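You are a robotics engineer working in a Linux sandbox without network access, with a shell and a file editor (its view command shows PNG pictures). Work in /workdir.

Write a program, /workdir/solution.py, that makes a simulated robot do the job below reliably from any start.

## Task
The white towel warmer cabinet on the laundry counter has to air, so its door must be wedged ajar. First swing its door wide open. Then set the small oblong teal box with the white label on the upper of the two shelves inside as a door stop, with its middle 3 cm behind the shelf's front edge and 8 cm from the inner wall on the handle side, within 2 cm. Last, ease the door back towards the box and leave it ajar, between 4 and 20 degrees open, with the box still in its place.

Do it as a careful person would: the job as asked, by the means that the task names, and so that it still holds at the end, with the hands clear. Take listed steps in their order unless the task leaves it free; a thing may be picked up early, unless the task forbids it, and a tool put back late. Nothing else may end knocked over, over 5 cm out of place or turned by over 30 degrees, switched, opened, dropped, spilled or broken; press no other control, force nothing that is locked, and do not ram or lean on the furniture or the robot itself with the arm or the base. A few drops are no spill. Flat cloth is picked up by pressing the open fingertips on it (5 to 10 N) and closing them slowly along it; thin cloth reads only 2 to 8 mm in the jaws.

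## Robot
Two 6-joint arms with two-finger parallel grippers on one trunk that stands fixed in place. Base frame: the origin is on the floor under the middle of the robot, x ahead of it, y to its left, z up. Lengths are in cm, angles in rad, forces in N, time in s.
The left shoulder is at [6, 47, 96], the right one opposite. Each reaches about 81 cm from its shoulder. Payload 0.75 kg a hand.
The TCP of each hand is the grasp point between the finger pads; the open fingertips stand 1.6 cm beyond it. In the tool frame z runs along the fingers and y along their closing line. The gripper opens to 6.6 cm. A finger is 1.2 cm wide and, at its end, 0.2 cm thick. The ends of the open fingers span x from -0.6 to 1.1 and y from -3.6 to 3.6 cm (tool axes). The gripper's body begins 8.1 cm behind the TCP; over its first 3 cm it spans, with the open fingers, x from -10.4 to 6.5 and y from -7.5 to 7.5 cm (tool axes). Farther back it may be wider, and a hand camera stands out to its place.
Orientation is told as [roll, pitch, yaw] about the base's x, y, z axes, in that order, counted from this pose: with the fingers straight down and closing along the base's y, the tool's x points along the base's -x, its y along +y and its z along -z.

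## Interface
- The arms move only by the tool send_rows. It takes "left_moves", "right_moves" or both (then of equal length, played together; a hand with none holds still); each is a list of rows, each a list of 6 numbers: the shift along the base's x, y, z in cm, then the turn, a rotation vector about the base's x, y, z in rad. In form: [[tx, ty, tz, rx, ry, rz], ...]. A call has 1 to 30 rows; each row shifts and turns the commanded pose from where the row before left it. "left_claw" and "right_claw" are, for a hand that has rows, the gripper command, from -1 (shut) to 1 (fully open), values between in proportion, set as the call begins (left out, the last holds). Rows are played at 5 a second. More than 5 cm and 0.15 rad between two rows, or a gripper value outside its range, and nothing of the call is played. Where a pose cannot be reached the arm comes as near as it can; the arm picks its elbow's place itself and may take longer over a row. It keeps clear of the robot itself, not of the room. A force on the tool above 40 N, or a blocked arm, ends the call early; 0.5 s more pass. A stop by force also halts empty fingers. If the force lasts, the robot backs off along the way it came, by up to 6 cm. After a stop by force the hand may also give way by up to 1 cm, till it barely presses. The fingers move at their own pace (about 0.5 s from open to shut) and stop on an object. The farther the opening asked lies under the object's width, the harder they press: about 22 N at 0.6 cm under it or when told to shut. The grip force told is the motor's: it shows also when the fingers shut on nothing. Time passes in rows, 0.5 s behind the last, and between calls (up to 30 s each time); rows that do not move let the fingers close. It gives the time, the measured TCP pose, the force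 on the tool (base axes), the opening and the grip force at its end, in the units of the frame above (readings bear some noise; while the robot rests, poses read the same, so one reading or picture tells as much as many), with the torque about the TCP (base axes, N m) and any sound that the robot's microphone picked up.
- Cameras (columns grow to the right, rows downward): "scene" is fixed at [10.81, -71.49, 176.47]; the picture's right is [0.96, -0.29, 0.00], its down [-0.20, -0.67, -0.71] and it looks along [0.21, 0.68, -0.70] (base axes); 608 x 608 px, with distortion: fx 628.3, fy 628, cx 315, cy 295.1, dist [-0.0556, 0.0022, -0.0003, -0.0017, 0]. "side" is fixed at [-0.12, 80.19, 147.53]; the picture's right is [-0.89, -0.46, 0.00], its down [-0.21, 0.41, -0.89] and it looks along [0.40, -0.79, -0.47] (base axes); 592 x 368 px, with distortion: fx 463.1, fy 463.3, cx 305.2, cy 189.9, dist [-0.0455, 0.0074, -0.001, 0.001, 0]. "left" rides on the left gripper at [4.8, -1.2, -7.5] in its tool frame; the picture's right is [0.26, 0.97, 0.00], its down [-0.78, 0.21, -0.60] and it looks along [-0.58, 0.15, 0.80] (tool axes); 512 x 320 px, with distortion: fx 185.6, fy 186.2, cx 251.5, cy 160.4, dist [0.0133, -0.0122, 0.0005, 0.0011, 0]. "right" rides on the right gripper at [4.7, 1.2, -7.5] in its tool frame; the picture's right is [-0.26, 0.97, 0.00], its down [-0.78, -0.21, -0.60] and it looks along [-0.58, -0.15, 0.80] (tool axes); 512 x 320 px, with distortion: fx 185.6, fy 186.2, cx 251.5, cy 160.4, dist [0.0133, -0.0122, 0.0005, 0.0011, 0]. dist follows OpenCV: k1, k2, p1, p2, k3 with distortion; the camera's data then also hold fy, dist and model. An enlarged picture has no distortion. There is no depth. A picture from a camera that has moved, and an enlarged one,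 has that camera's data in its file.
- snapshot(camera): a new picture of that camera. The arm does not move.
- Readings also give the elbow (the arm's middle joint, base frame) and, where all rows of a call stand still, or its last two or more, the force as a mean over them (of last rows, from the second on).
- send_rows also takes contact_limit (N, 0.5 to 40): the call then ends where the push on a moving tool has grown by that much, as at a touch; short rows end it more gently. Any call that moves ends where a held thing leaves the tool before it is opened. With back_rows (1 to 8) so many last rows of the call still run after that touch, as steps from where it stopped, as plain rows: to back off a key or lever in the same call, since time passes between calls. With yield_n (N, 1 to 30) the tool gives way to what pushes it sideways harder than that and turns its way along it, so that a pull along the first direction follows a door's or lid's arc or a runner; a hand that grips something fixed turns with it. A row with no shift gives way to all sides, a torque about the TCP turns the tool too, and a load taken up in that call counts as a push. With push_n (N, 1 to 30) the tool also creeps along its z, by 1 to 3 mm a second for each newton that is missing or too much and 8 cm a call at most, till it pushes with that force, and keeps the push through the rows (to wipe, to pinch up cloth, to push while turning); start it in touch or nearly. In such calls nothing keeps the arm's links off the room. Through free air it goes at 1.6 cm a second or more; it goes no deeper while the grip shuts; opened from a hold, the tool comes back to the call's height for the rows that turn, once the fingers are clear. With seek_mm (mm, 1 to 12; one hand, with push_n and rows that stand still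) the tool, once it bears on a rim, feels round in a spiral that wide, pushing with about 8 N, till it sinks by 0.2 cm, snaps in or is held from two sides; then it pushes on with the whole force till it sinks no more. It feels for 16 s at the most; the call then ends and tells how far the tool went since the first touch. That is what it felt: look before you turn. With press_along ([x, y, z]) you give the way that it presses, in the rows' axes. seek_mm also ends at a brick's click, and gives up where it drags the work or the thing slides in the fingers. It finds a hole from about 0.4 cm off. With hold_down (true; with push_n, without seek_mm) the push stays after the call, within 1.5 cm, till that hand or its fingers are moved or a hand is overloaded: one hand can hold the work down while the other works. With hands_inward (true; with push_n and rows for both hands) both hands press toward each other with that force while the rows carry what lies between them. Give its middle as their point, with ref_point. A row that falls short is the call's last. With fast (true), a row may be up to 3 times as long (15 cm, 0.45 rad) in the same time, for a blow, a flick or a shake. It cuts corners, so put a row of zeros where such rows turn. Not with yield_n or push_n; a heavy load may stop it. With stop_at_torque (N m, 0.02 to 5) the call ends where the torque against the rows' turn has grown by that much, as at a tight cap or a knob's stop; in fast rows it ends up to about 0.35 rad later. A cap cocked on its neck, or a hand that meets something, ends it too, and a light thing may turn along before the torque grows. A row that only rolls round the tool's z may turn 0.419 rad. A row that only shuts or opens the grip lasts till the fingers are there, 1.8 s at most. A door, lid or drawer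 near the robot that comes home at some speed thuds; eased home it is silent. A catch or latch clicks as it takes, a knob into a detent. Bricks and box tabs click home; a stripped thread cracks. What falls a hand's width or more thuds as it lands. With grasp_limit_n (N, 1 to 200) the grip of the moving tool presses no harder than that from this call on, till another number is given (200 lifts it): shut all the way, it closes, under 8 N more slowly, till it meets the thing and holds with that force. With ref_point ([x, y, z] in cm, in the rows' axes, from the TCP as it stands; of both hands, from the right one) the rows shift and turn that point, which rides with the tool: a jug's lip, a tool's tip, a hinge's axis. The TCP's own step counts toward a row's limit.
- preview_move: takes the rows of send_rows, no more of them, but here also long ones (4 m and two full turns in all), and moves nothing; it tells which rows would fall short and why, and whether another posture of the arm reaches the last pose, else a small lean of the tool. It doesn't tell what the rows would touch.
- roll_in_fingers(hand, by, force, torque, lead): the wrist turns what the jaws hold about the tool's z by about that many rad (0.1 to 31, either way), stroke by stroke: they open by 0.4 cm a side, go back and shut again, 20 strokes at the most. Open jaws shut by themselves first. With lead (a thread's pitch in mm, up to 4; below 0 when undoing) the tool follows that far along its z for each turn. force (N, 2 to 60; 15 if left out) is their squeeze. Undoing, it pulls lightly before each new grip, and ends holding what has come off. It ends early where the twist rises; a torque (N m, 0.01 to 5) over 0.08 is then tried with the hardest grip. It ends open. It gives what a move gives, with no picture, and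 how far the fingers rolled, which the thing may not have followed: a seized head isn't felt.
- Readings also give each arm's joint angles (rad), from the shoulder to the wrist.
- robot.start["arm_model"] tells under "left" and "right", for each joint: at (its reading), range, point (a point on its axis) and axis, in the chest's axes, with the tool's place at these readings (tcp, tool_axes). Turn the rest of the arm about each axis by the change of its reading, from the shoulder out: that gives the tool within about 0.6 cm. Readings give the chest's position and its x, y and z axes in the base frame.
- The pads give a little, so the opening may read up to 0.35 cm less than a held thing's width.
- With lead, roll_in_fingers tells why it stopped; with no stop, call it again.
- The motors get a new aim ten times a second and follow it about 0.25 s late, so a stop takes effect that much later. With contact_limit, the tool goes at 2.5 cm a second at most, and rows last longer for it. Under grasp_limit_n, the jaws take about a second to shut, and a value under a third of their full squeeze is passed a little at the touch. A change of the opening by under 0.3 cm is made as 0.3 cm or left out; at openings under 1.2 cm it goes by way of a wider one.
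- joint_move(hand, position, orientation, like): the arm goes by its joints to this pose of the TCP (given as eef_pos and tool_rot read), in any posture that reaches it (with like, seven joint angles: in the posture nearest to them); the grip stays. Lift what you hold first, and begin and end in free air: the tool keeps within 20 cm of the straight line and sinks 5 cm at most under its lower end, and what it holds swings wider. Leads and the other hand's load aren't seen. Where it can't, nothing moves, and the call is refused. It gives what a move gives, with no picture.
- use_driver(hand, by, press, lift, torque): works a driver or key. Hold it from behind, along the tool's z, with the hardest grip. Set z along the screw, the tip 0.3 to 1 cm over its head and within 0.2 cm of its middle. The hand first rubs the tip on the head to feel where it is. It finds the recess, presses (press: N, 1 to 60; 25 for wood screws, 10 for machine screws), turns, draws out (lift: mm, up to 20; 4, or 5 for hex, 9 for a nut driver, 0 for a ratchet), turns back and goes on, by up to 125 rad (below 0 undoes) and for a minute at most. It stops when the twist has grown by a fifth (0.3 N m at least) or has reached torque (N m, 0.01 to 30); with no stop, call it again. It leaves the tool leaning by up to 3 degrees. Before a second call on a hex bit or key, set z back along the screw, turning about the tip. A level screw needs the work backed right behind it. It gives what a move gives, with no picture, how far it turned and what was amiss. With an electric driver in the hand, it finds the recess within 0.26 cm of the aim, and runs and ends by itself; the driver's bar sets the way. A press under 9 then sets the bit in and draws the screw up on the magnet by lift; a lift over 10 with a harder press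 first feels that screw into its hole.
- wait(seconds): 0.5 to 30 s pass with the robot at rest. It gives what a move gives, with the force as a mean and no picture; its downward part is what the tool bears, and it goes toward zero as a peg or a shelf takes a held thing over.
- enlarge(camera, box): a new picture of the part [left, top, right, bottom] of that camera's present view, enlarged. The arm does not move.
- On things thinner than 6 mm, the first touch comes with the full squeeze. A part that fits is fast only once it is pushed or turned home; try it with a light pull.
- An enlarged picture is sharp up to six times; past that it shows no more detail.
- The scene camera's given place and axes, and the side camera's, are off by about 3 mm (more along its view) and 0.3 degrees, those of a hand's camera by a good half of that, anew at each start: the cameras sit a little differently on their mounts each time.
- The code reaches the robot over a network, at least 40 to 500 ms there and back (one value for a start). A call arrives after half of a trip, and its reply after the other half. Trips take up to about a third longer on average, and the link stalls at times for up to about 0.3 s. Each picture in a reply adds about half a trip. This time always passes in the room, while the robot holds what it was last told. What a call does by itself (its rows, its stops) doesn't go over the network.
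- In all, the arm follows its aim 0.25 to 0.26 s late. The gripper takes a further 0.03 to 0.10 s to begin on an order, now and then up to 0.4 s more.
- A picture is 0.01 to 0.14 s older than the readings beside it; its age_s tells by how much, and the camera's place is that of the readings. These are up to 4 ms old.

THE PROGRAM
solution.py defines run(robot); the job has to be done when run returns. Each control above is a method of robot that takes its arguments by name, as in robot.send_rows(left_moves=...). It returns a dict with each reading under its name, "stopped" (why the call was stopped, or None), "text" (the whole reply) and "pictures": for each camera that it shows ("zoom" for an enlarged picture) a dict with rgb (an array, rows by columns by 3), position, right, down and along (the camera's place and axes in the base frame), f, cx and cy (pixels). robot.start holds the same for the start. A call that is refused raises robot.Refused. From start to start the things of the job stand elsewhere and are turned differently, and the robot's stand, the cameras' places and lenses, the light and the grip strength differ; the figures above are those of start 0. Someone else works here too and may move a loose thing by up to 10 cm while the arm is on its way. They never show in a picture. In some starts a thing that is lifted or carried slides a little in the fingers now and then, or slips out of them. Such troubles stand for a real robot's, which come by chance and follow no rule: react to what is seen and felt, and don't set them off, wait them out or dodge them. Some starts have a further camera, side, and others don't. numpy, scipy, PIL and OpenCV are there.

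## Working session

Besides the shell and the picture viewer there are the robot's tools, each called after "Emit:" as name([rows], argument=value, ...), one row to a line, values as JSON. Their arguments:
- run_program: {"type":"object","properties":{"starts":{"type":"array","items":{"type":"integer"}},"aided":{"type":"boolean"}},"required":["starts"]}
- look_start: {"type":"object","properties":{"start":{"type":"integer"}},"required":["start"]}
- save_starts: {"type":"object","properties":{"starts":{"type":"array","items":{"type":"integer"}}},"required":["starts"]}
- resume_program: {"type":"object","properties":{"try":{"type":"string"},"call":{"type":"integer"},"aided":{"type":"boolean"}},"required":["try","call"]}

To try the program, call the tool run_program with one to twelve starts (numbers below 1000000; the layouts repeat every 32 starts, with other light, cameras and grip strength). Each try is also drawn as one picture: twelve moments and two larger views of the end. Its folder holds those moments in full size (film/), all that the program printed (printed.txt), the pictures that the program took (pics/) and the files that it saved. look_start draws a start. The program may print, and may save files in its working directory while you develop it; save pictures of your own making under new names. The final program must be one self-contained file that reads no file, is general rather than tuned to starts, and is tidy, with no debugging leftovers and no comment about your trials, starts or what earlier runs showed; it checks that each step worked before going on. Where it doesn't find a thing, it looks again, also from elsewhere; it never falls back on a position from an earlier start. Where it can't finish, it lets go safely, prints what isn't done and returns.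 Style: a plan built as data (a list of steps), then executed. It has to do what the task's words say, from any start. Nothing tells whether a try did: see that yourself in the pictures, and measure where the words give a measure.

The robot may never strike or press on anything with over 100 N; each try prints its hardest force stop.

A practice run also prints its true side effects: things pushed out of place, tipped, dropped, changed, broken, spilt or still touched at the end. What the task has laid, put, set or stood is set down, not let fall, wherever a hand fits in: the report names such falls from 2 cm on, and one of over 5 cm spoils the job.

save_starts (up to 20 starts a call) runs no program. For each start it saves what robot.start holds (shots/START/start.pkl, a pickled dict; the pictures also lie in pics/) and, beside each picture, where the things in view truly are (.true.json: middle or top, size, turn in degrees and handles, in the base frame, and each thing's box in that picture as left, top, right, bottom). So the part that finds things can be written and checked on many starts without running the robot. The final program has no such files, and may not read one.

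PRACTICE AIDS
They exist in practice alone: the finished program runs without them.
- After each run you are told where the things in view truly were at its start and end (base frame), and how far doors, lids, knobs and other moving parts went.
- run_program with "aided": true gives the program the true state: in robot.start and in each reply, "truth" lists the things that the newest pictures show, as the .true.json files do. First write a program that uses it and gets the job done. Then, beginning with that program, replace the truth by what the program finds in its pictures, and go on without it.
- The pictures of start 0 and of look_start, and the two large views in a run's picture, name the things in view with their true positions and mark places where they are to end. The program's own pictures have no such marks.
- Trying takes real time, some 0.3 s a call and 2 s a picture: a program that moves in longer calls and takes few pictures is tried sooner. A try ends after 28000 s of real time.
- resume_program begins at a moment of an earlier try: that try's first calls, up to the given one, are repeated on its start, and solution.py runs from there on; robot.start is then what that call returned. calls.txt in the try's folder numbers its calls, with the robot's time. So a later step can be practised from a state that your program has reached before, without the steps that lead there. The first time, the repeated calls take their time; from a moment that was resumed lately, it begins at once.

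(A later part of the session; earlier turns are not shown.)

Emit:
run_program(starts=[7031,7032,7033,7034,7035,7036,7037,7038,7039,7040,7041,7042])

```text
start 7031: the program ran to its end; ended at 197 s after 95 calls; force stops 0; side effects: none; picture: runs/052_start7031/film.png
truly, at the start (base frame, cm): towel warmer door middle [61.3, -1.1, 100.9], turned to 0.0 degrees (shut 0.0, open 110.0); slide box middle [44.1, -28.7, 83.7], turned -90.0 degrees
truly, at the end (base frame, cm): towel warmer door middle [57.5, -1.0, 100.9], turned to 10.5 degrees (shut 0.0, open 110.0); slide box middle [67.0, -11.1, 103.5], turned -86.0 degrees; wrapped soap middle [60.0, -45.4, 82.4], turned 180.0 degrees; towel warmer switch middle [61.3, -16.0, 84.4], turned to -7.0 degrees (shut -7.0, open 7.0); dish cloth middle [77.1, -1.3, 115.1], its own corners [[67.7, 8.6, 115.1], [67.1, -10.1, 115.1], [85.9, -10.8, 115.2], [86.5, 7.9, 115.2]], 100% lying open
truly, parts that move: towel warmer door turns from 0 (shut) to 110 (open) degrees: 0 at the start, 0 to 96.6 on the way, 10.5 at the end; towel warmer switch turns from -7 (shut) to 7 (open) degrees: -7 at the start, -7 to -7 on the way, -7 at the end; cleaning top drawer slides from 0 (shut) to 360 (open) mm: 0 at the start, 0 to 0 on the way, 0 at the end
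done: find the cabinet
done: pull the door open by its handle
done: swing the door wide open
done: look into the open cabinet
done: find the box
done: pick up the box
done: set the box on the upper shelf
done: have the door wide open
done: check the box's place
done: ease the door back until it is ajar
done: check the door and the box through the gap
done: clear the hands

start 7032: the program ran to its end; ended at 316 s after 126 calls; force stops 0; side effects: none; picture: runs/052_start7032/film.png
truly, at the start (base frame, cm): towel warmer door middle [61.3, -1.1, 100.9], turned to 0.0 degrees (shut 0.0, open 110.0); slide box middle [46.2, -27.0, 83.7], turned -90.0 degrees
truly, at the end (base frame, cm): towel warmer door middle [57.5, -1.0, 100.9], turned to 10.4 degrees (shut 0.0, open 110.0); slide box middle [66.9, -11.3, 103.5], turned -86.0 degrees; top towel warmer shelf top [75.8, -1.0, 100.8], turned -90.0 degrees; wrapped soap middle [58.6, -47.0, 82.4], turned -180.0 degrees; towel warmer switch middle [61.4, -16.0, 84.4], turned to -7.0 degrees (shut -7.0, open 7.0); dish cloth middle [77.1, -1.2, 115.1], its own corners [[67.7, 8.7, 115.1], [67.1, -10.1, 115.1], [86.0, -10.7, 115.2], [86.5, 8.0, 115.2]], 100% lying open
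truly, parts that move: towel warmer door turns from 0 (shut) to 110 (open) degrees: 0 at the start, 0 to 96.4 on the way, 10.4 at the end; towel warmer switch turns from -7 (shut) to 7 (open) degrees: -7 at the start, -7 to -7 on the way, -7 at the end; cleaning top drawer slides from 0 (shut) to 360 (open) mm: 0 at the start, 0 to 0 on the way, 0 at the end; mending top drawer slides from 0 (shut) to 360 (open) mm: 0 at the start, 0 to 0 on the way, 0 at the end
done: find the cabinet
done: pull the door open by its handle
done: swing the door wide open
done: look into the open cabinet
done: find the box
did not work: pick up the box
done: find the box
done: pick up the box
did not work: set the box on the upper shelf
done: find the box
done: pick up the box
done: set the box on the upper shelf
done: have the door wide open
done: check the box's place
done: ease the door back until it is ajar
done: check the door and the box through the gap
done: clear the hands

start 7033: the program ran to its end; ended at 255 s after 99 calls; force stops 0; side effects: none; picture: runs/052_start7033/film.png
truly, at the start (base frame, cm): towel warmer door middle [61.3, -1.1, 100.9], turned to 0.0 degrees (shut 0.0, open 110.0); slide box middle [45.0, -28.3, 83.7], turned -90.0 degrees
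truly, at the end (base frame, cm): towel warmer door middle [57.2, -1.0, 100.9], turned to 11.3 degrees (shut 0.0, open 110.0); slide box middle [67.0, -11.4, 103.5], turned -86.0 degrees; wrapped soap middle [60.0, -48.3, 82.4], turned 180.0 degrees; towel warmer switch middle [61.3, -16.0, 84.4], turned to -7.0 degrees (shut -7.0, open 7.0)
truly, parts that move: towel warmer door turns from 0 (shut) to 110 (open) degrees: 0 at the start, 0 to 96.6 on the way, 11.3 at the end; towel warmer switch turns from -7 (shut) to 7 (open) degrees: -7 at the start, -7 to -7 on the way, -7 at the end; cleaning top drawer slides from 0 (shut) to 360 (open) mm: 0 at the start, 0 to 0 on the way, 0 at the end
done: find the cabinet
done: pull the door open by its handle
done: swing the door wide open
done: look into the open cabinet
done: find the box
done: pick up the box
done: set the box on the upper shelf
done: have the door wide open
done: check the box's place
done: ease the door back until it is ajar
done: check the door and the box through the gap
done: clear the hands

start 7034: the program ran to its end; ended at 238 s after 101 calls; force stops 0; side effects: none; picture: runs/052_start7034/film.png
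truly, at the start (base frame, cm): towel warmer door middle [61.3, -1.1, 100.9], turned to 0.0 degrees (shut 0.0, open 110.0); slide box middle [43.2, -25.0, 83.7], turned -90.0 degrees
truly, at the end (base frame, cm): towel warmer door middle [57.4, -1.0, 100.9], turned to 10.8 degrees (shut 0.0, open 110.0); slide box middle [66.7, -11.1, 103.5], turned -85.0 degrees; wrapped soap middle [58.7, -47.0, 82.4], turned 180.0 degrees; towel warmer switch middle [61.3, -16.0, 84.4], turned to -7.0 degrees (shut -7.0, open 7.0)
truly, parts that move: towel warmer door turns from 0 (shut) to 110 (open) degrees: 0 at the start, 0 to 97.1 on the way, 10.8 at the end; towel warmer switch turns from -7 (shut) to 7 (open) degrees: -7 at the start, -7 to -7 on the way, -7 at the end; cleaning top drawer slides from 0 (shut) to 360 (open) mm: 0 at the start, 0 to 0 on the way, 0 at the end
done: find the cabinet
done: pull the door open by its handle
done: swing the door wide open
done: look into the open cabinet
done: find the box
done: pick up the box
done: set the box on the upper shelf
done: have the door wide open
done: check the box's place
done: ease the door back until it is ajar
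done: check the door and the box through the gap
done: clear the hands

start 7035: the program ran to its end; ended at 242 s after 106 calls; force stops 0; side effects: none; picture: runs/052_start7035/film.png
truly, at the start (base frame, cm): towel warmer door middle [61.3, -1.1, 100.9], turned to 0.0 degrees (shut 0.0, open 110.0); slide box middle [46.7, -26.1, 83.7], turned -90.0 degrees
truly, at the end (base frame, cm): towel warmer door middle [57.3, -1.0, 100.9], turned to 11.0 degrees (shut 0.0, open 110.0); slide box middle [67.0, -11.1, 103.5], turned -85.0 degrees; wrapped soap middle [60.0, -45.2, 82.4], turned -180.0 degrees; towel warmer switch middle [61.4, -16.0, 84.4], turned to -7.0 degrees (shut -7.0, open 7.0)
truly, parts that move: towel warmer door turns from 0 (shut) to 110 (open) degrees: 0 at the start, 0 to 96.4 on the way, 11 at the end; towel warmer switch turns from -7 (shut) to 7 (open) degrees: -7 at the start, -7 to -7 on the way, -7 at the end; cleaning top drawer slides from 0 (shut) to 360 (open) mm: 0 at the start, 0 to 0 on the way, 0 at the end; mending top drawer slides from 0 (shut) to 360 (open) mm: 0 at the start, 0 to 0 on the way, 0 at the end
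done: find the cabinet
done: pull the door open by its handle
done: swing the door wide open
done: look into the open cabinet
done: find the box
did not work: pick up the box
done: find the box
done: pick up the box
done: set the box on the upper shelf
done: have the door wide open
done: check the box's place
done: ease the door back until it is ajar
done: check the door and the box through the gap
done: clear the hands

start 7036: the program ran to its end; ended at 218 s after 99 calls; force stops 0; side effects: none; picture: runs/052_start7036/film.png
truly, at the start (base frame, cm): towel warmer door middle [61.3, -1.1, 100.9], turned to 0.0 degrees (shut 0.0, open 110.0); slide box middle [46.6, -26.8, 83.7], turned -90.0 degrees
truly, at the end (base frame, cm): towel warmer door middle [57.4, -1.0, 100.9], turned to 10.8 degrees (shut 0.0, open 110.0); slide box middle [66.7, -11.1, 103.5], turned -85.0 degrees; wrapped soap middle [60.0, -48.9, 82.4], turned 180.0 degrees; towel warmer switch middle [61.3, -16.0, 84.4], turned to -7.0 degrees (shut -7.0, open 7.0)
truly, parts that move: towel warmer door turns from 0 (shut) to 110 (open) degrees: 0 at the start, 0 to 96.1 on the way, 10.8 at the end; towel warmer switch turns from -7 (shut) to 7 (open) degrees: -7 at the start, -7 to -7 on the way, -7 at the end; cleaning top drawer slides from 0 (shut) to 360 (open) mm: 0 at the start, 0 to 0 on the way, 0 at the end
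done: find the cabinet
done: pull the door open by its handle
done: swing the door wide open
done: look into the open cabinet
done: find the box
done: pick up the box
done: set the box on the upper shelf
done: have the door wide open
done: check the box's place
done: ease the door back until it is ajar
done: check the door and the box through the gap
done: clear the hands

start 7037: the program ran to its end; ended at 187 s after 92 calls; force stops 0; side effects: none; picture: runs/052_start7037/film.png
truly, at the start (base frame, cm): towel warmer door middle [61.3, 23.9, 100.9], turned to 0.0 degrees (shut 0.0, open 110.0); slide box middle [43.6, -0.5, 83.7], turned -90.0 degrees
truly, at the end (base frame, cm): towel warmer door middle [57.4, 24.0, 100.9], turned to 10.9 degrees (shut 0.0, open 110.0); slide box middle [66.8, 14.3, 103.5], turned -90.0 degrees; top towel warmer shelf top [75.8, 24.0, 100.8], turned -90.0 degrees; dish cloth middle [77.1, 23.8, 115.1], its own corners [[67.7, 33.7, 115.1], [67.1, 14.9, 115.1], [86.0, 14.3, 115.2], [86.5, 33.0, 115.2]], 100% lying open
truly, parts that move: towel warmer door turns from 0 (shut) to 110 (open) degrees: 0 at the start, 0 to 96.9 on the way, 10.9 at the end; towel warmer switch turns from -7 (shut) to 7 (open) degrees: -7 at the start, -7 to -7 on the way, -7 at the end; cleaning top drawer slides from 0 (shut) to 360 (open) mm: 0 at the start, 0 to 0 on the way, 0 at the end
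done: find the cabinet
done: pull the door open by its handle
done: swing the door wide open
done: look into the open cabinet
done: find the box
done: pick up the box
done: set the box on the upper shelf
done: have the door wide open
done: check the box's place
done: ease the door back until it is ajar
done: check the door and the box through the gap
done: clear the hands

start 7038: the program ran to its end; ended at 329 s after 159 calls; force stops 0; side effects: slide box tipped; picture: runs/052_start7038/film.png
truly, at the start (base frame, cm): towel warmer door middle [61.3, -1.1, 100.9], turned to 0.0 degrees (shut 0.0, open 110.0); slide box middle [43.5, -29.0, 83.7], turned -90.0 degrees
truly, at the end (base frame, cm): towel warmer door middle [57.3, -1.0, 100.9], turned to 11.0 degrees (shut 0.0, open 110.0); slide box middle [66.8, -11.2, 103.6], turned -179.0 degrees; wrapped soap middle [60.0, -47.0, 82.4], turned -180.0 degrees; towel warmer switch middle [61.4, -16.0, 84.4], turned to -7.0 degrees (shut -7.0, open 7.0)
truly, parts that move: towel warmer door turns from 0 (shut) to 110 (open) degrees: 0 at the start, 0 to 96.2 on the way, 11 at the end; towel warmer switch turns from -7 (shut) to 7 (open) degrees: -7 at the start, -7 to -7 on the way, -7 at the end; cleaning top drawer slides from 0 (shut) to 360 (open) mm: 0 at the start, 0 to 0 on the way, 0 at the end
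done: find the cabinet
done: pull the door open by its handle
done: swing the door wide open
done: look into the open cabinet
done: find the box
done: pick up the box
did not work: set the box on the upper shelf
done: find the box
done: pick up the box
did not work: set the box on the upper shelf
done: find the box
did not work: pick up the box
done: find the box
done: pick up the box
done: set the box on the upper shelf
done: have the door wide open
done: check the box's place
done: ease the door back until it is ajar
done: check the door and the box through the gap
done: clear the hands

start 7039: the program ran to its end; ended at 226 s after 90 calls; force stops 0; side effects: none; picture: runs/052_start7039/film.png
truly, at the start (base frame, cm): towel warmer door middle [61.3, 23.9, 100.9], turned to 0.0 degrees (shut 0.0, open 110.0); slide box middle [43.2, -2.6, 83.7], turned -90.0 degrees
truly, at the end (base frame, cm): towel warmer door middle [57.2, 24.0, 100.9], turned to 11.3 degrees (shut 0.0, open 110.0); slide box middle [67.0, 13.8, 103.5], turned -90.0 degrees; top towel warmer shelf top [75.8, 24.0, 100.8], turned -90.0 degrees; dish cloth middle [77.1, 23.8, 115.1], its own corners [[67.7, 33.7, 115.1], [67.1, 14.9, 115.1], [86.0, 14.3, 115.2], [86.5, 33.0, 115.2]], 100% lying open
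truly, parts that move: towel warmer door turns from 0 (shut) to 110 (open) degrees: 0 at the start, 0 to 96.4 on the way, 11.3 at the end; towel warmer switch turns from -7 (shut) to 7 (open) degrees: -7 at the start, -7 to -7 on the way, -7 at the end; cleaning top drawer slides from 0 (shut) to 360 (open) mm: 0 at the start, 0 to 0 on the way, 0 at the end
done: find the cabinet
done: pull the door open by its handle
done: swing the door wide open
done: look into the open cabinet
done: find the box
done: pick up the box
done: set the box on the upper shelf
done: have the door wide open
done: check the box's place
done: ease the door back until it is ajar
done: check the door and the box through the gap
done: clear the hands

start 7040: the program ran to its end; ended at 195 s after 90 calls; force stops 0; side effects: none; picture: runs/052_start7040/film.png
truly, at the start (base frame, cm): towel warmer door middle [61.3, 23.9, 100.9], turned to 0.0 degrees (shut 0.0, open 110.0); slide box middle [44.0, -0.8, 83.7], turned -90.0 degrees
truly, at the end (base frame, cm): towel warmer door middle [57.0, 24.0, 100.9], turned to 11.8 degrees (shut 0.0, open 110.0); slide box middle [66.8, 14.0, 103.5], turned -88.0 degrees; top towel warmer shelf top [75.8, 24.0, 100.8], turned -90.0 degrees; dish cloth middle [77.1, 23.8, 115.1], its own corners [[67.7, 33.7, 115.1], [67.1, 14.9, 115.1], [86.0, 14.3, 115.2], [86.5, 33.0, 115.2]], 100% lying open
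truly, parts that move: towel warmer door turns from 0 (shut) to 110 (open) degrees: 0 at the start, 0 to 96.9 on the way, 11.8 at the end; towel warmer switch turns from -7 (shut) to 7 (open) degrees: -7 at the start, -7 to -7 on the way, -7 at the end; cleaning top drawer slides from 0 (shut) to 360 (open) mm: 0 at the start, 0 to 0 on the way, 0 at the end
done: find the cabinet
done: pull the door open by its handle
done: swing the door wide open
done: look into the open cabinet
done: find the box
done: pick up the box
done: set the box on the upper shelf
done: have the door wide open
done: check the box's place
done: ease the door back until it is ajar
done: check the door and the box through the gap
done: clear the hands

start 7041: the program ran to its end; ended at 224 s after 96 calls; force stops 0; side effects: none; picture: runs/052_start7041/film.png
truly, at the start (base frame, cm): towel warmer door middle [66.3, -6.1, 100.9], turned to 0.0 degrees (shut 0.0, open 110.0); slide box middle [48.3, -30.3, 83.7], turned -90.0 degrees
truly, at the end (base frame, cm): towel warmer door middle [62.1, -6.0, 100.9], turned to 11.5 degrees (shut 0.0, open 110.0); slide box middle [72.0, -16.3, 103.5], turned -83.0 degrees; wrapped soap middle [66.7, -52.0, 82.4], turned -180.0 degrees; towel warmer switch middle [66.4, -21.0, 84.4], turned to -7.0 degrees (shut -7.0, open 7.0)
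truly, parts that move: towel warmer door turns from 0 (shut) to 110 (open) degrees: 0 at the start, 0 to 96.9 on the way, 11.5 at the end; towel warmer switch turns from -7 (shut) to 7 (open) degrees: -7 at the start, -7 to -7 on the way, -7 at the end; cleaning top drawer slides from 0 (shut) to 360 (open) mm: 0 at the start, 0 to 0 on the way, 0 at the end
done: find the cabinet
done: pull the door open by its handle
done: swing the door wide open
done: look into the open cabinet
done: find the box
done: pick up the box
done: set the box on the upper shelf
done: have the door wide open
done: check the box's place
done: ease the door back until it is ajar
done: check the door and the box through the gap
done: clear the hands

start 7042: the program ran to its end; ended at 224 s after 100 calls; force stops 0; side effects: none; picture: runs/052_start7042/film.png
truly, at the start (base frame, cm): towel warmer door middle [61.3, -1.1, 100.9], turned to 0.0 degrees (shut 0.0, open 110.0); slide box middle [44.2, -27.8, 83.7], turned -90.0 degrees
truly, at the end (base frame, cm): towel warmer door middle [57.3, -1.0, 100.9], turned to 11.1 degrees (shut 0.0, open 110.0); slide box middle [67.0, -11.4, 103.5], turned -84.0 degrees; top towel warmer shelf top [75.8, -1.0, 100.8], turned -90.0 degrees; wrapped soap middle [60.0, -46.3, 82.4], turned -180.0 degrees; towel warmer switch middle [61.4, -16.0, 84.4], turned to -7.0 degrees (shut -7.0, open 7.0)
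truly, parts that move: towel warmer door turns from 0 (shut) to 110 (open) degrees: 0 at the start, 0 to 95.9 on the way, 11.1 at the end; towel warmer switch turns from -7 (shut) to 7 (open) degrees: -7 at the start, -7 to -7 on the way, -7 at the end; cleaning top drawer slides from 0 (shut) to 360 (open) mm: 0 at the start, 0 to 0 on the way, 0 at the end
done: find the cabinet
done: pull the door open by its handle
done: swing the door wide open
done: look into the open cabinet
done: find the box
done: pick up the box
done: set the box on the upper shelf
done: have the door wide open
done: check the box's place
done: ease the door back until it is ajar
done: check the door and the box through the gap
done: clear the hands
```

```bash
cd /workdir && sed -n 420,980p solution.py
```

```text
            found.append((margin[n], hand, styles[n], angles[last]))
        return max(found, key=lambda f: f[0])

    last = len(angles) - 1
    whole = best(0, last)
    parts = [(min(best(0, k)[0], best(k, last)[0]), k) for k in range(1, last)]
    if whole[0] >= GOOD - 0.5 or not parts or whole[0] >= max(parts)[0] - 0.5:
        return whole
    return best(0, max(parts)[1])


def plan_rest(arm, q, blocks, keep_off):
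    """A folded tool pose near the posture q, clear of the blocks and well away from those in keep_off."""
    postures = options(np.arange(-120, 121, 10) * DEG, np.arange(-1.0, 0.1, 0.25), (1.2, 1.6, 2.0, 2.4),
                       (0, q[3].clip(-1.5, 1.5)), (0.8, 1.3, 1.8), (0, q[5].clip(-1.5, 1.5))).T
    postures = postures[arm.room(postures) > 0.15]
    gap = np.minimum(arm.gaps(postures, JAW_OPEN, blocks).min(1), 5)
    away = np.minimum(arm.gaps(postures, JAW_OPEN, keep_off, False).min(1), 14)
    return arm.links(postures[np.argmax(3 * gap + away - 3 * joint_span(postures, q))])[2]


def plan_look(arms, cabinet, lookout, blocks):
    """The best (margin, hand, tool) to look from about a place, heading and dip in the cabinet's frame."""
    place, heading, dip = lookout
    swerve, up, ahead = options(np.arange(-30, 31, 15) * DEG, (0, 3), (-3, 0, 3))
    tools = cabinet @ pose(place + np.stack([ahead, 0 * up, up], 1), aim(heading + swerve, dip))
    penalty = np.abs(swerve) + 0.03 * (np.abs(ahead) + up)
    margins = {hand: np.minimum(rate(arm, tools, JAW_OPEN, blocks)[0], GOOD) - penalty for hand, arm in arms.items()}
    hand = max(margins, key=lambda h: margins[h].max())
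    return margins[hand].max(), hand, tools[margins[hand].argmax()]


def box_grasps():
    """Tool poses on the box in its frame, and a penalty for those that hold or show it less well."""
    along, up, dip = options((-3.6, -3.0, -2.2, 0.0, 2.2), (-0.2, 0.6), np.r_[25:50:5, 60:121:15] * DEG)
    grasps = pose(np.stack([along, 0 * up, up], 1), aim(0, dip))
    palm = np.array(PALM_BALLS)
    free = (box_distance(apply(grasps, palm[:, :3]), np.eye(4), BOX) - palm[:, 3]).min(1) > 1.5
    return grasps[free], (0.03 * np.abs(along + 2.2) + 0.3 * up + 0.3 * np.abs(dip - 32 * DEG))[free]


def squared(grasp):
    """The grasp as it is once the pads have drawn the box to their middle and lie flat on it."""
    return pose(grasp[:3, 3] * (1, 0, 1), aim(0, np.arctan2(-grasp[2, 2], grasp[0, 2])))


def way_out(cabinet, box):
    """The shifts that take the box from where it rests into free air."""
    depth, _, height = apply(inv(cabinet), box[:3, 3])
    if height < MOUTH[0][1]:
        return [np.array([0, 0, 4.0])]
    return [np.array([0, 0, 2.3]), cabinet[:3, :3] @ (-6.5 - depth, 0, 2.3)]


def rate_handling(arm, cabinet, angle, box, grasps):
    """Margins for taking the box from a pose, or for leaving it there, with each of the grasps."""
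    tools = box @ grasps
    blocks = room_blocks(cabinet, CASING) + door_blocks(cabinet, angle)
    floors = [(cabinet, c) for c in (COUNTER, SILL, SHELF)]
    stages = [backed(tools, 9), tools] + [shifted(tools, shift) for shift in way_out(cabinet, box)]
    return rate_stages(arm, [(stage, JAW_OPEN, blocks, floors) for stage in stages]).min(0)


def resting_poses(cabinet, places):
    """Box poses at the places in the cabinet's frame; the straight ones first."""
    return np.array([cabinet @ pose(place, rot(2, (yaw + flip) * DEG))
                     for yaw in (0, -5, 5, -10, 10) for place in places for flip in (0, 180)])


def standing_poses(cabinet):
    """Poses of the box on its end on the counter, with its top to the front or to a side."""
    return np.array([cabinet @ pose((x, y, COUNTER_Z + BOX_SIZE[0] / 2), aim(yaw * DEG, 0))
                     for yaw in (180, 150, -150, 120, -120, 90, -90) for x, y, _ in COUNTER_PLACES])


def is_upright(box):
    return box[2, 2] > 0.7


def stretch(arm, tools):
    """A penalty for a nearly straight elbow, at which the joints' friction reads as a large force."""
    return (1.0 - arm.solve(tools)[0][..., 2]).clip(0)


def plan_set_down(arm, cabinet, angle, grasps, boxes):
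    """For each grasp the best margin for leaving the box in one of the poses, and that pose."""
    margins = np.array([rate_handling(arm, cabinet, angle, box, grasps) for box in boxes])
    penalty = 2.5 * stretch(arm, boxes[:, None] @ grasps) + 0.3 * np.linspace(0, 1, len(boxes))[:, None]
    best = np.argmax(np.minimum(margins, 2.0) - penalty, 0)
    return margins[best, np.arange(len(grasps))], boxes[best]


def plan_carry(arms, cabinet, angle, box, turns, goals):
    """The best (margin, hand, turn, grasp) to bring the box to one of the goals; the grasp is in the turned frame."""
    grasps, penalty = box_grasps()
    found = []
    for (hand, arm), turn in itertools.product(arms.items(), turns):
        margin = rate_handling(arm, cabinet, angle, box @ turn, grasps)
        if margin.max() > 0:
            margin = np.minimum(margin, plan_set_down(arm, cabinet, angle, grasps, goals @ turn)[0])
        merit = np.minimum(margin, 2.2) - penalty - stretch(arm, box @ turn @ grasps)
        found.append((merit.max(), margin[merit.argmax()], hand, turn, grasps[merit.argmax()]))
    return max(found, key=lambda f: f[0])[1:]


def plan_pick(arms, cabinet, angle, box):
    """The best (margin, hand, turn, grasp) for the box, and the poses in which it may go back on the counter.

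    A grasp that serves on the shelf comes first, then one that lays the box down better. A box on
    its end that no grasp would bring top up is stood anew, so that the next one does.
    """
    shelf, counter = resting_poses(cabinet, [BOX_GOAL]), resting_poses(cabinet, COUNTER_PLACES)
    for goals in (shelf, counter):
        best = plan_carry(arms, cabinet, angle, box, BOX_TURNS[:2], goals)
        if best[0] >= SAFE:
            break
    if best[0] >= SAFE or is_upright(box):
        return best, counter
    stands = standing_poses(cabinet)
    margins = np.array([plan_carry(arms, cabinet, angle, stand, BOX_TURNS[:1], shelf)[0] for stand in stands])
    stands = stands[margins >= min(margins.max(), 2.0)]
    best = plan_carry(arms, cabinet, angle, box, BOX_TURNS[::2], stands)
    return best, stands @ best[2]

# ---------------------------------------------------------------- seeing

EDGE_BINS, SCALES = 8, (1.2, 1.7, 2.5, 4, 6, 9, 14)
EDGE, PLAIN, BUSY, RED, DARK, TEAL, WHITE = -1, *range(EDGE_BINS, EDGE_BINS + 6)

# Levels of evidence, and the least lead of the door's best angle over all others.
SEEN, CLEAR, SURE = 25, 35, 70
DOOR_LEAD = 12

# Corners (x, y from the pad, z) of two convex pieces that cover a finger in its own camera.
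FINGER_HULLS = ([(x, y, 1.7) for x in (-0.6, 1.1) for y in (-0.05, 0.3)] + [
    (x, y, -4.3) for x, y in ((-2.6, -0.05), (2.2, -0.05), (2.2, 2.6), (-2.6, 2.6))],
    [(x, y, z) for x in (-2.6, 2.6) for y in (-0.05, 4.2) for z in (-3.4, -6.0)])


def blur(image, sigma):
    return cv2.GaussianBlur(image, (0, 0), sigma)


def ramp(values, low, high):
    return np.clip((values - low) / (high - low), 0, 1)


class View:
    """A picture with maps of its cues; what the robot hides in it counts for nothing."""

    def __init__(self, picture):
        self.picture = picture
        self.frame = pose(picture["position"], np.transpose([picture[k] for k in ("right", "down", "along")]))
        self.size = np.array(picture["rgb"].shape[1::-1])
        self.hidden = np.zeros(picture["rgb"].shape[:2], np.uint8)
        self.rgb = blur(picture["rgb"].astype(np.float32), 0.9)
        self.blurred = {}

    def pixels(self, points):
        """Pixels of points in the camera's axes, and which of them lie in the picture."""
        p = self.picture
        depth = np.maximum(points[..., 2], 0.1)
        x, y = points[..., 0] / depth, points[..., 1] / depth
        k1, k2, p1, p2, k3 = p.get("dist", np.zeros(5))
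        r2 = np.minimum(x * x + y * y, 3.0)
        gain = 1 + r2 * (k1 + r2 * (k2 + r2 * k3))
        u = (x * gain + 2 * p1 * x * y + p2 * (r2 + 2 * x * x)) * p["f"] + p["cx"]
        v = (y * gain + 2 * p2 * x * y + p1 * (r2 + 2 * y * y)) * p.get("fy", p["f"]) + p["cy"]
        inside = (points[..., 2] > 0.5) & (u > 1) & (v > 1) & (u < self.size[0] - 2) & (v < self.size[1] - 2)
        return np.stack([u, v], -1), inside

    def project(self, points):
        return self.pixels(apply(inv(self.frame), points))

    def read(self, image, points):
        """The image's values at the points; 0 for those outside it."""
        uv, inside = self.project(points)
        u, v = np.where(inside[:, None], uv.round(), 0).astype(int).T
        return inside * image[..., v, u]

    def hide_balls(self, middles, radii):
        seen = apply(inv(self.frame), middles)
        for (u, v), depth, radius in zip(self.pixels(seen)[0], seen[:, 2], radii):
            if depth > radius + 2 and max(abs(u), abs(v)) < 3000:
                cv2.circle(self.hidden, (int(u), int(v)), int((radius + 0.7) * self.picture["f"] / depth), 1, -1)

    def hide_fingers(self, tool, opening):
        for side, corners in itertools.product((-1, 1), FINGER_HULLS):
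            points = (np.array(corners) + (0, opening / 2, 0)) * (1, side, 1)
            outline = self.project(apply(tool, points))[0].clip(-5000, 5000).astype(np.int32)
            cv2.fillConvexPoly(self.hidden, cv2.convexHull(outline), 1)
        near = cv2.dilate(self.hidden, np.ones((25, 25), np.uint8))
        black = (self.rgb.max(2) < 0.4 * np.percentile(self.rgb.max(2), 90)) & (self.teal() < 0.3)
        self.hidden = cv2.dilate(near & black.astype(np.uint8), np.ones((7, 7), np.uint8))

    def teal(self):
        red, green, blue = np.moveaxis(self.rgb, 2, 0)
        return ramp((np.minimum(green, 1.15 * blue) - red) / (green + 25), -0.02, 0.14)

    @cached_property
    def cues(self):
        """Maps of the edges, one for each direction, and of the kinds of surface."""
        logs = np.log(self.rgb + 70)
        colour = np.dstack([logs.mean(2), 2 * (logs[..., 0] - logs[..., 1]), 1.7 * (logs[..., 1] - logs[..., 2])])
        gx, gy = (cv2.Sobel(blur(colour, 0.6), cv2.CV_32F, *d) / 8 for d in ((1, 0), (0, 1)))
        along, across = (gx * gx - gy * gy).sum(2), 2 * (gx * gy).sum(2)
        strength, normal = np.sqrt(np.hypot(along, across)), np.arctan2(across, along) / 2
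        rows, columns = np.indices(strength.shape, np.float32)
        crest = np.all([strength >= cv2.remap(strength, columns + s * np.cos(normal), rows + s * np.sin(normal),
                                              cv2.INTER_LINEAR) for s in (-1, 1)], 0)
        grain = 1.6 * np.percentile(strength, 30)
        edge = crest * (0.7 * ramp(strength, grain, grain + 0.009) + 0.3 * ramp(strength, grain, 0.05))
        cues = [edge * ramp(np.cos(2 * normal - 2 * np.pi * b / EDGE_BINS), 0.4, 0.92) for b in range(EDGE_BINS)]
        red, green, blue = np.moveaxis(self.rgb, 2, 0)
        bright = self.rgb.mean(2) / np.percentile(self.rgb.mean(2), 90)
        detail = np.abs(logs.mean(2) - cv2.medianBlur(logs.mean(2), 5)) + 1.5 * strength
        bluish = blur(np.log((blue + 8) / np.sqrt((red + 8) * (green + 8))), 1.0)
        white = ramp(bluish - np.percentile(bluish[bright > 0.6], 30), 0.03, 0.1) * ramp(bright, 0.35, 0.6)
        cues += [ramp(bright, 0.35, 0.6) - 1 - ramp(blur(edge, 1.5), 0, 0.2), ramp(blur(detail, 1.0), 0.015, 0.07),
                 ramp(red / (np.maximum(green, blue) + 10), 1.5, 2.0) * ramp(blue / (green + 5), 0.55, 0.75),
                 1 - ramp(bright, 0.4, 0.75), self.teal(), white * (1 - self.teal())]
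        usual = [0] * EDGE_BINS + [-0.4, 0.2, 0.1, 0.5, 0.4, 0.45]
        return [((cue - u) * (self.hidden == 0)).astype(np.float32) for cue, u in zip(cues, usual)]

    def maps(self, scale):
        """All cues blurred to a scale in pixels, one under the other."""
        scale = min(SCALES, key=lambda s: abs(np.log(s / scale)))
        if scale not in self.blurred:
            lines = [np.minimum(blur(c, scale) * scale * 2.5, 1) for c in self.cues[:EDGE_BINS]]
            lines = [m - 0.8 * cv2.blur(m, (int(6 * scale) + 15,) * 2) for m in lines]
            self.blurred[scale] = np.vstack(lines + [blur(c, 0.8 * scale) for c in self.cues[EDGE_BINS:]])
        return self.blurred[scale]

    def tint(self, points):
        """How teal or red the picture is round each of the points."""
        maps = self.maps(6).reshape(-1, *self.hidden.shape)
        return self.read(np.maximum(maps[TEAL] + 0.3, maps[RED]), points).clip(0)

    def traced(self, frame, marks):
        """The share of the edge marks, as far as the picture could show them, that lies on edges."""
        points, onward = apply(frame, marks[:, :3]), apply(frame, marks[:, :3] + marks[:, 3:6])
        lengths = np.linalg.norm(self.project(onward)[0] - self.project(points)[0], axis=1)
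        lengths *= self.read(self.hidden == 0, points)
        edges = self.maps(1.7).reshape(-1, *self.hidden.shape)[:EDGE_BINS].max(0)
        return lengths @ (self.read(edges, points) > 0.25) / max(lengths.sum(), 60)

    def evidence(self, frames, marks, middle, scale):
        """How well the marks fit at each of the frames, which all lie near the frame middle."""
        if not len(marks):
            return np.zeros(len(frames))
        points, ways, cues, weights = marks[:, :3], marks[:, 3:6], marks[:, 6], marks[:, 7]
        places = self.project(apply(middle, points))[0]
        way = self.project(apply(middle, points + ways))[0] - places
        bins = np.round(np.arctan2(way[:, 0], -way[:, 1]) / np.pi * EDGE_BINS) % EDGE_BINS
        edges = cues == EDGE
        weights = weights.copy()
        weights[edges] /= crowding(places[edges], way[edges], max(scale, 1))
        uv, inside = self.pixels(apply((inv(self.frame) @ frames).astype(np.float32), points).astype(np.float32))
        uv[..., 1] += np.where(edges, bins, cues) * self.size[1]
        uv[~inside] = -10
        return cv2.remap(self.maps(scale), uv.astype(np.float32), None, cv2.INTER_LINEAR) @ weights


def crowding(places, ways, scale):
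    """For each edge mark, how many such marks lie on the same stretch of a line in the picture."""
    places, ways = (np.ascontiguousarray(a, np.float32).view(np.complex64) for a in (places, ways))
    lengths = np.abs(ways) + 1e-6
    off = (places.T - places) * np.conj(ways) / lengths
    near = (1 - np.abs(off.real) / np.maximum(lengths, 2)).clip(0) * (1 - np.abs(off.imag) / (2.5 * scale)).clip(0)
    return near.sum(1)


def dots(points, cue, weight, way=(0, 0, 0)):
    """Marks: rows of a point, the step to the next on an edge, the cue expected there and a weight."""
    points = np.reshape(points, (-1, 3))
    count = len(points)
    return np.column_stack([points, np.broadcast_to(way, points.shape), np.full(count, cue), np.full(count, weight)])


def stroke(a, b, cue=EDGE, weight=1.0, pitch=1.5):
    a, b = np.array(a, float), np.array(b, float)
    count = max(int(np.linalg.norm(b - a) / pitch), 1)
    return dots(a + np.outer((np.arange(count) + 0.5) / count, b - a), cue, weight, (b - a) / count)


def patch(low, high, eye, weights, pitch=4.0):
    """Marks over a flat rectangle for each cue in weights; a slanting view counts for less."""
    points = options(*(np.linspace(a, b, int((b - a) / pitch) + 1 + (b > a)) for a, b in zip(low, high))).T
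    sight = points - eye
    slant = np.abs(sight[:, np.argmin(np.subtract(high, low))]) / np.linalg.norm(sight, axis=1)
    return np.vstack([dots(points, cue, weight * slant) for cue, weight in weights.items()])


def outline(corners, rounding, eye, crease=0.3, pitch=1.5):
    """Edge marks of a block with rounded edges as it is seen from the eye."""
    inner = np.array(corners, float) + [[rounding], [-rounding]]
    marks = [np.zeros((0, 8))]
    for axis, sides in itertools.product(range(3), itertools.product((0, 1), repeat=2)):
        others = [a for a in range(3) if a != axis]
        ends, outward = inner.copy(), np.zeros((2, 3))
        ends[:, others] = inner[sides, others]
        outward[(0, 1), others] = 2 * np.array(sides) - 1
        facing = outward @ (eye - ends[0]) > rounding
        if facing.all() and crease:
            marks.append(stroke(*(ends + 0.7 * rounding * outward.sum(0)), weight=crease, pitch=pitch))
        elif facing.any() and not facing.all():
            rim = np.cross(eye - ends[0], np.eye(3)[axis])
            rim *= np.sign(rim @ outward[~facing][0]) / np.linalg.norm(rim)
            marks.append(stroke(*(ends + rounding * rim), pitch=pitch))
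    return np.vstack(marks)


def unshaded(marks, eye, blocks, shrink=0.35):
    """The marks that none of the blocks hides from the eye; all in the marks' frame."""
    keep = np.ones(len(marks), bool)
    for frame, corners in blocks:
        start, end = apply(inv(frame), eye), apply(inv(frame), marks[:, :3])
        limits = np.array(corners, float) + [[shrink], [-shrink]]
        shares = (limits[:, None] - start) / (end - start + 1e-9)
        keep &= np.maximum(shares.min(0).max(1), 0) >= np.minimum(shares.max(0).min(1), 1)
    return marks[keep]


def cabinet_blocks(angle):
    return [(np.eye(4), c) for c in (BODY, PLINTH, WALLS[0])] + [(door_frame(np.eye(4), angle), DOOR)]


def body_marks(eye, angle):
    """What the cabinet's body shows to an eye in its frame."""
    front = BODY[0][0]
    marks = [outline(BODY, 0.8, eye), outline(PLINTH, 0.4, eye) * ([1] * 7 + [0.7]),
             patch((1.2, -36.2, 83.7), (1.2, -35.4, 85.1), eye, {RED: 3.0}, 0.7),
             patch((5, BODY[0][1], 89), (28, BODY[0][1], 113), eye, {PLAIN: 0.7, WHITE: 1.2}),
             patch((5, -40, BODY[1][2]), (28, -2, BODY[1][2]), eye, {WHITE: 0.6}),
             patch((-16, -54, COUNTER_Z), (24, 0, COUNTER_Z), eye, {WHITE: -0.6}, 5),
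             patch((front, -35, 92), (front, -7, 109), eye, {DARK: 1.2})]
    for (y0, z0), (y1, z1) in (MOUTH, RIM):
        marks += [stroke((front, y0 + 1, z), (front, y1 - 1, z)) for z in (z0, z1)]
        marks += [stroke((front, y, z0 + 1), (front, y, z1 - 1)) for y in (y0, y1)]
    marks += [stroke((SHELF_FRONT, -38, z), (SHELF_FRONT, -3.6, z), weight=0.7) for z in (SHELF_Z, SHELF_Z - 1.2)]
    marks = np.vstack(marks)
    blocks = cabinet_blocks(angle)
    inner = (marks[:, 0] == SHELF_FRONT) & (eye[0] < 0)
    return np.vstack([unshaded(marks[~inner], eye, blocks), unshaded(marks[inner], eye, blocks[1:])])


def door_marks(eye, angle):
    """What the door shows, in the door's frame, to an eye in the cabinet's frame."""
    back = inv(door_frame(np.eye(4), angle))
    eye = apply(back, eye)
    sweep = np.linspace(0, np.pi, 21)
    bow = np.stack([HANDLE[0] * np.sin(sweep) ** 0.55, 0 * sweep + HANDLE[1], HANDLE[2] + 5 * np.cos(sweep)], 1)
    rosettes = [(-0.2, HANDLE[1] + 0.7 * np.cos(a), HANDLE[2] + z + 0.7 * np.sin(a))
                for z in (-5, 5) for a in np.arange(6) * np.pi / 3]
    marks = [outline(DOOR, 0.8, eye), dots(np.nan_to_num(bow), BUSY, 1.3), dots(rosettes, BUSY, 1.0),
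             stroke((0, -17.5, 111.1), (0, -11, 111.1), BUSY, 1.0, 1.0),
             patch((0, -33, 89), (0, -2, 108), eye, {PLAIN: 1.0, WHITE: 1.2}),
             patch((DOOR[1][0], -40, 89), (DOOR[1][0], -2, 113), eye, {PLAIN: 0.7, WHITE: 0.9})]
    marks += [stroke((0, HANDLE[1] + y, 92), (0, HANDLE[1] + y, 110), PLAIN, 0.4) for y in (-2.2, 2.6)]
    return unshaded(np.vstack(marks), eye, [(back @ frame, corners) for frame, corners in cabinet_blocks(angle)])


def climb(judge, start, spread, scales, rng, count=300):
    """The parameters near start with the most evidence, sought from coarse scales to fine ones.

    judge(parameters, middle, scale) gives the evidence; spread is how far each may be off.
    """
    start, spread = np.array(start, float), np.array(spread, float)
    middle, cloud = start, np.diag(spread ** 2) * 1.5
    for scale in scales:
        for _ in range(4):
            tries = np.vstack([middle, rng.multivariate_normal(middle, cloud, count)])
            cost = (((tries - start) / np.maximum(spread, 1e-9)) ** 2).sum(1)
            merit = judge(tries, middle, scale) - 0.7 * cost
            best = tries[np.argsort(-merit)[:count // 10]]
            cloud = 0.25 * cloud + 0.9 * (best - middle).T @ (best - middle) / len(best)
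            middle = best.mean(0)
    return middle, float(judge(middle[None], middle, scales[-1])[0])


def cabinet_evidence(view, frames, angles, middle, angle, scale):
    eye = apply(inv(middle), view.frame[:3, 3])
    return (view.evidence(frames, body_marks(eye, angle), middle, scale)
            + view.evidence(door_frame(frames, angles), door_marks(eye, angle), door_frame(middle, angle), scale))


def on_floor(parameters):
    """Frames from rows of x, y, z and yaw."""
    return pose(parameters[..., :3], rot(2, parameters[..., 3]))


def cabinet_judge(views):
    """Gives the evidence for places of the shut cabinet; those that face the robot have a head start."""
    def judge(tries, middle, scale):
        return (sum(cabinet_evidence(view, on_floor(tries), 0.0, on_floor(middle), 0.0, scale) for view in views)
                - np.minimum((tries[:, 3] / (2.5 * DEG)) ** 2, 30))

    return judge


def seek_cabinet(views, rng):
    """The likeliest places of the shut cabinet, each as its x, y, z and yaw."""
    judge, found = cabinet_judge(views), []
    cell = options(np.arange(-9, 10, 1.5), np.arange(-9, 10, 1.5), [0], np.array([-4, 0, 4]) * DEG).T
    for middle in options((52, 71), np.arange(-30, 70, 19), [0], np.arange(-24, 25, 12) * DEG).T:
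        merit = judge(middle + cell, middle, 4)
        found.append((merit.max(), middle + cell[merit.argmax()]))
    return [climb(judge, seed, (2, 2, 0, 3 * DEG), (2.5, 1.7), rng, 120)[0]
            for _, seed in sorted(found, key=lambda f: -f[0])[:5]]


def fit_cabinet(views, hand_view, tool, place, rng):
    """The place near the given one that suits the fixed views and a hand's, which lies a little off its reading."""
    doubt = np.repeat([0.6, 2.5 * DEG], 3)

    def judge(tries, middle, scale):
        frames, frame = (tool @ inv(moved(tool, p[..., 4:])) @ on_floor(p) for p in (tries, middle))
        return (cabinet_judge(views)(tries, middle, scale) + cabinet_evidence(hand_view, frames, 0.0, frame, 0.0, scale)
                - ((tries[:, 4:] / doubt) ** 2).sum(1))

    best, merit = max((climb(judge, np.r_[place, np.zeros(6)], np.r_[3, 3, 0, 2 * DEG, 1.5 * doubt], scales, rng)
                       for scales in ((9, 6, 4, 2.5, 1.7), (4, 2.5, 1.7, 1.7))), key=lambda fit: fit[1])
    return best[:4], merit


def search_cabinet(views, hands, rng):
    """The shut cabinet's place, its evidence and its lead over any other place; hands are (view, tool)."""
    places = []
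    for place in seek_cabinet(views, rng) + seek_cabinet(views + [view for view, _ in hands], rng):
        if all(np.linalg.norm(place[:2] - known[:2]) > 3 for known in places):
            places.append(place)
    fits = [fit_cabinet(views, *hand, place, rng) for place in places for hand in hands]
    best, merit = max(fits, key=lambda fit: fit[1])
    rival = max([m for p, m in fits if np.linalg.norm(p[:2] - best[:2]) > 5], default=0.0)
    return best, merit, merit - rival


def fit_tool(view, tool, cabinet, angle, doubt, rng):
    """The tool's true pose as the cabinet in its camera shows it, and the evidence for that."""
    def judge(tries, middle, scale):
        return cabinet_evidence(view, tool @ inv(moved(tool, tries)) @ cabinet, tries[:, 6],
                                tool @ inv(moved(tool, middle)) @ cabinet, middle[6], scale)

    spread = [doubt] * 3 + [3 * DEG * doubt] * 3 + [0.7 * DEG * (angle > DEG)]
    best, merit = max((climb(judge, np.r_[np.zeros(6), angle], spread, scales, rng)
                       for scales in ((9, 6, 4, 2.5, 1.7), (6, 4, 2.5, 1.7), (4, 2.5, 1.7))), key=lambda fit: fit[1])
    return moved(tool, best), merit


def fit_door(views, cabinet, expected):
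    """The door's angle, and by how much its evidence stands out; the expected angle has a head start."""
    def evidence(angles):
        return np.array([sum(cabinet_evidence(view, cabinet[None], a, cabinet, a, 1.7)[0] for view in views)
                         - min(((a - expected) / (3 * DEG)) ** 2, 14) for a in angles])

    angles = np.arange(0, 106, 1.5) * DEG
    merit = evidence(angles)
    near = (angles[merit.argmax()] + np.arange(-1, 1.1, 0.5) * DEG).clip(0)
    fine = evidence(near)
    angle = near[fine.argmax()]
    return angle, fine.max() - merit[np.abs(angles - angle) > 8 * DEG].max()


def box_marks(eye):
    """What the box shows to an eye in its frame, whichever of its sides is up."""
    half = BOX_SIZE / 2
    edges = outline((0.04 - half, half - 0.04), 0.15, eye, 0.6, 0.45)
    rim = edges[edges[:, 7] == 1]
    outward = np.cross(rim[:, 3:6], rim[:, :3] - eye)
    outward *= (np.sign((outward * rim[:, :3]).sum(1)) / np.linalg.norm(outward, axis=1))[:, None]
    marks = [edges, dots(rim[:, :3] + 0.6 * outward, TEAL, -0.6)]
    for axis in np.flatnonzero(np.abs(eye) > half):
        low, high = 0.5 - half, half - 0.5
        low[axis] = high[axis] = np.sign(eye[axis]) * half[axis]
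        if axis:
            marks.append(patch(low, high, eye, {TEAL: 1.0}, 0.9))
        else:
            corners = [(low[0], y, z) for y, z in ((-2.3, -2.3), (2.3, -2.3), (2.3, 2.3), (-2.3, 2.3))]
            marks += [stroke(corners[k - 1], corners[k], RED, 0.8, 0.45) for k in range(4)]
    return np.vstack(marks)


def shown_box_marks(view, box, blocks):
    """The box's marks that none of the blocks hides from the view."""
    back = inv(box)
    eye = apply(back, view.frame[:3, 3])
    return unshaded(box_marks(eye), eye, [(back @ frame, corners) for frame, corners in blocks])


def box_evidence(views, frames, middle, scale, blocks):
    """The evidence for the box at each of the frames, at a scale in cm; blocks are what may hide it."""
    total = 0
    for view in views:
        pixels = scale * view.picture["f"] / np.linalg.norm(view.frame[:3, 3] - middle[:3, 3])
        total = total + view.evidence(frames, shown_box_marks(view, middle, blocks), middle, pixels)
    return total


def fit_box(views, box, spread, blocks, rng, scales=(0.8, 0.5, 0.3, 0.15, 0.08), count=300):
    """The box's pose near the given one, and the evidence for it."""
    def judge(tries, middle, scale):
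        return box_evidence(views, moved(box, tries), moved(box, middle), scale, blocks)

    best, merit = climb(judge, np.zeros(6), spread, scales, rng, count)
    return moved(box, best), merit


def sight_box(view, box, doubt, blocks, rng):
    """The box's pose if the view shows it near the given one, whose turn is in doubt by an angle; else None."""
    box, merit = fit_box([view], box, (1, 1, 0.5, doubt, doubt, 2.5 * doubt), blocks, rng)
    marks = shown_box_marks(view, box, blocks)
    rim = marks[(marks[:, 6] == EDGE) & (marks[:, 7] == 1)]
    return box if merit > SEEN and view.traced(box, rim) > 0.66 else None


def learn_marks(view, box):
    """The lines that the view shows on the box's faces, as marks in its frame."""
    eye, half, points = apply(inv(box), view.frame[:3, 3]), BOX_SIZE / 2, []
    for axis in np.flatnonzero(np.abs(eye) > half):
        spans = [np.arange(-h - 0.1, h + 0.1, 0.04) for h in half]
        spans[axis] = [np.sign(eye[axis]) * half[axis]]
        points.append(options(*spans).T)
    points = np.vstack(points)
    edges = view.read(np.array(view.cues[:EDGE_BINS]), apply(box, points))
    clear = np.flatnonzero(edges.max(0) > 0.7)
    clear = clear[::len(clear) // 400 + 1]
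    return dots(points[clear], edges.argmax(0)[clear], 100 / max(len(clear), 1))


def fit_grasp(view, marks, grasp, slide, swing, rng):
    """The grasp, after a slide or a swing of up to so much between the pads, and the evidence for it.

    The view's frame is given in the tool's.
    """
    def judge(tries, middle, scale):
        return view.evidence(moved(inv(grasp), tries), marks, moved(inv(grasp), middle), scale)

    steps = np.arange(-slide, slide, 0.12)
    shifts, seeds = options(steps, [0], steps, [0], [0], [0]).T, [np.zeros(6)]
    for angle in np.linspace(-swing, swing, 9):
        tries = shifts + (0, 0, 0, 0, angle, 0)
        seeds.append(tries[judge(tries, seeds[0], 4).argmax()])
    fits = [climb(judge, seed, (0.3, 0.08, 0.3, 0, swing / 10, 0), (4, 2.5, 1.7), rng, 120) for seed in seeds]
    best, merit = max(fits, key=lambda fit: fit[1] - np.abs(fit[0]) @ (0.5, 0, 0.5, 0, 20, 0))
    return squared(inv(moved(inv(grasp), best))), merit


def turn_to_top(views, box):
    """For a box that stands on its end, the frame whose z points to the red stripe that tops its label."""
    band = options([-BOX_SIZE[0] / 2], np.arange(-1.8, 2, 0.6), np.arange(1.5, 2.8, 0.2)).T

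    def redness(view, frame):
        red = np.log((view.rgb[..., 0] + 20) / (view.rgb[..., 1] + 20)) * (view.hidden == 0)
        return np.median(view.read(red, apply(frame, band)).reshape(7, -1), 0).max()

    return max(box @ BOX_TURNS[::2], key=lambda frame: sum(redness(view, frame) for view in views))


def search_box(views, cabinet, blocks, rng):
    """The best of the poses in which the box may rest on the counter or inside the cabinet."""
    floors = [((-25, 14), (-86, 3), COUNTER_Z), ((4, 16), (-38, -3), SHELF_Z), ((4, 16), (-38, -3), MOUTH[0][1])]
```

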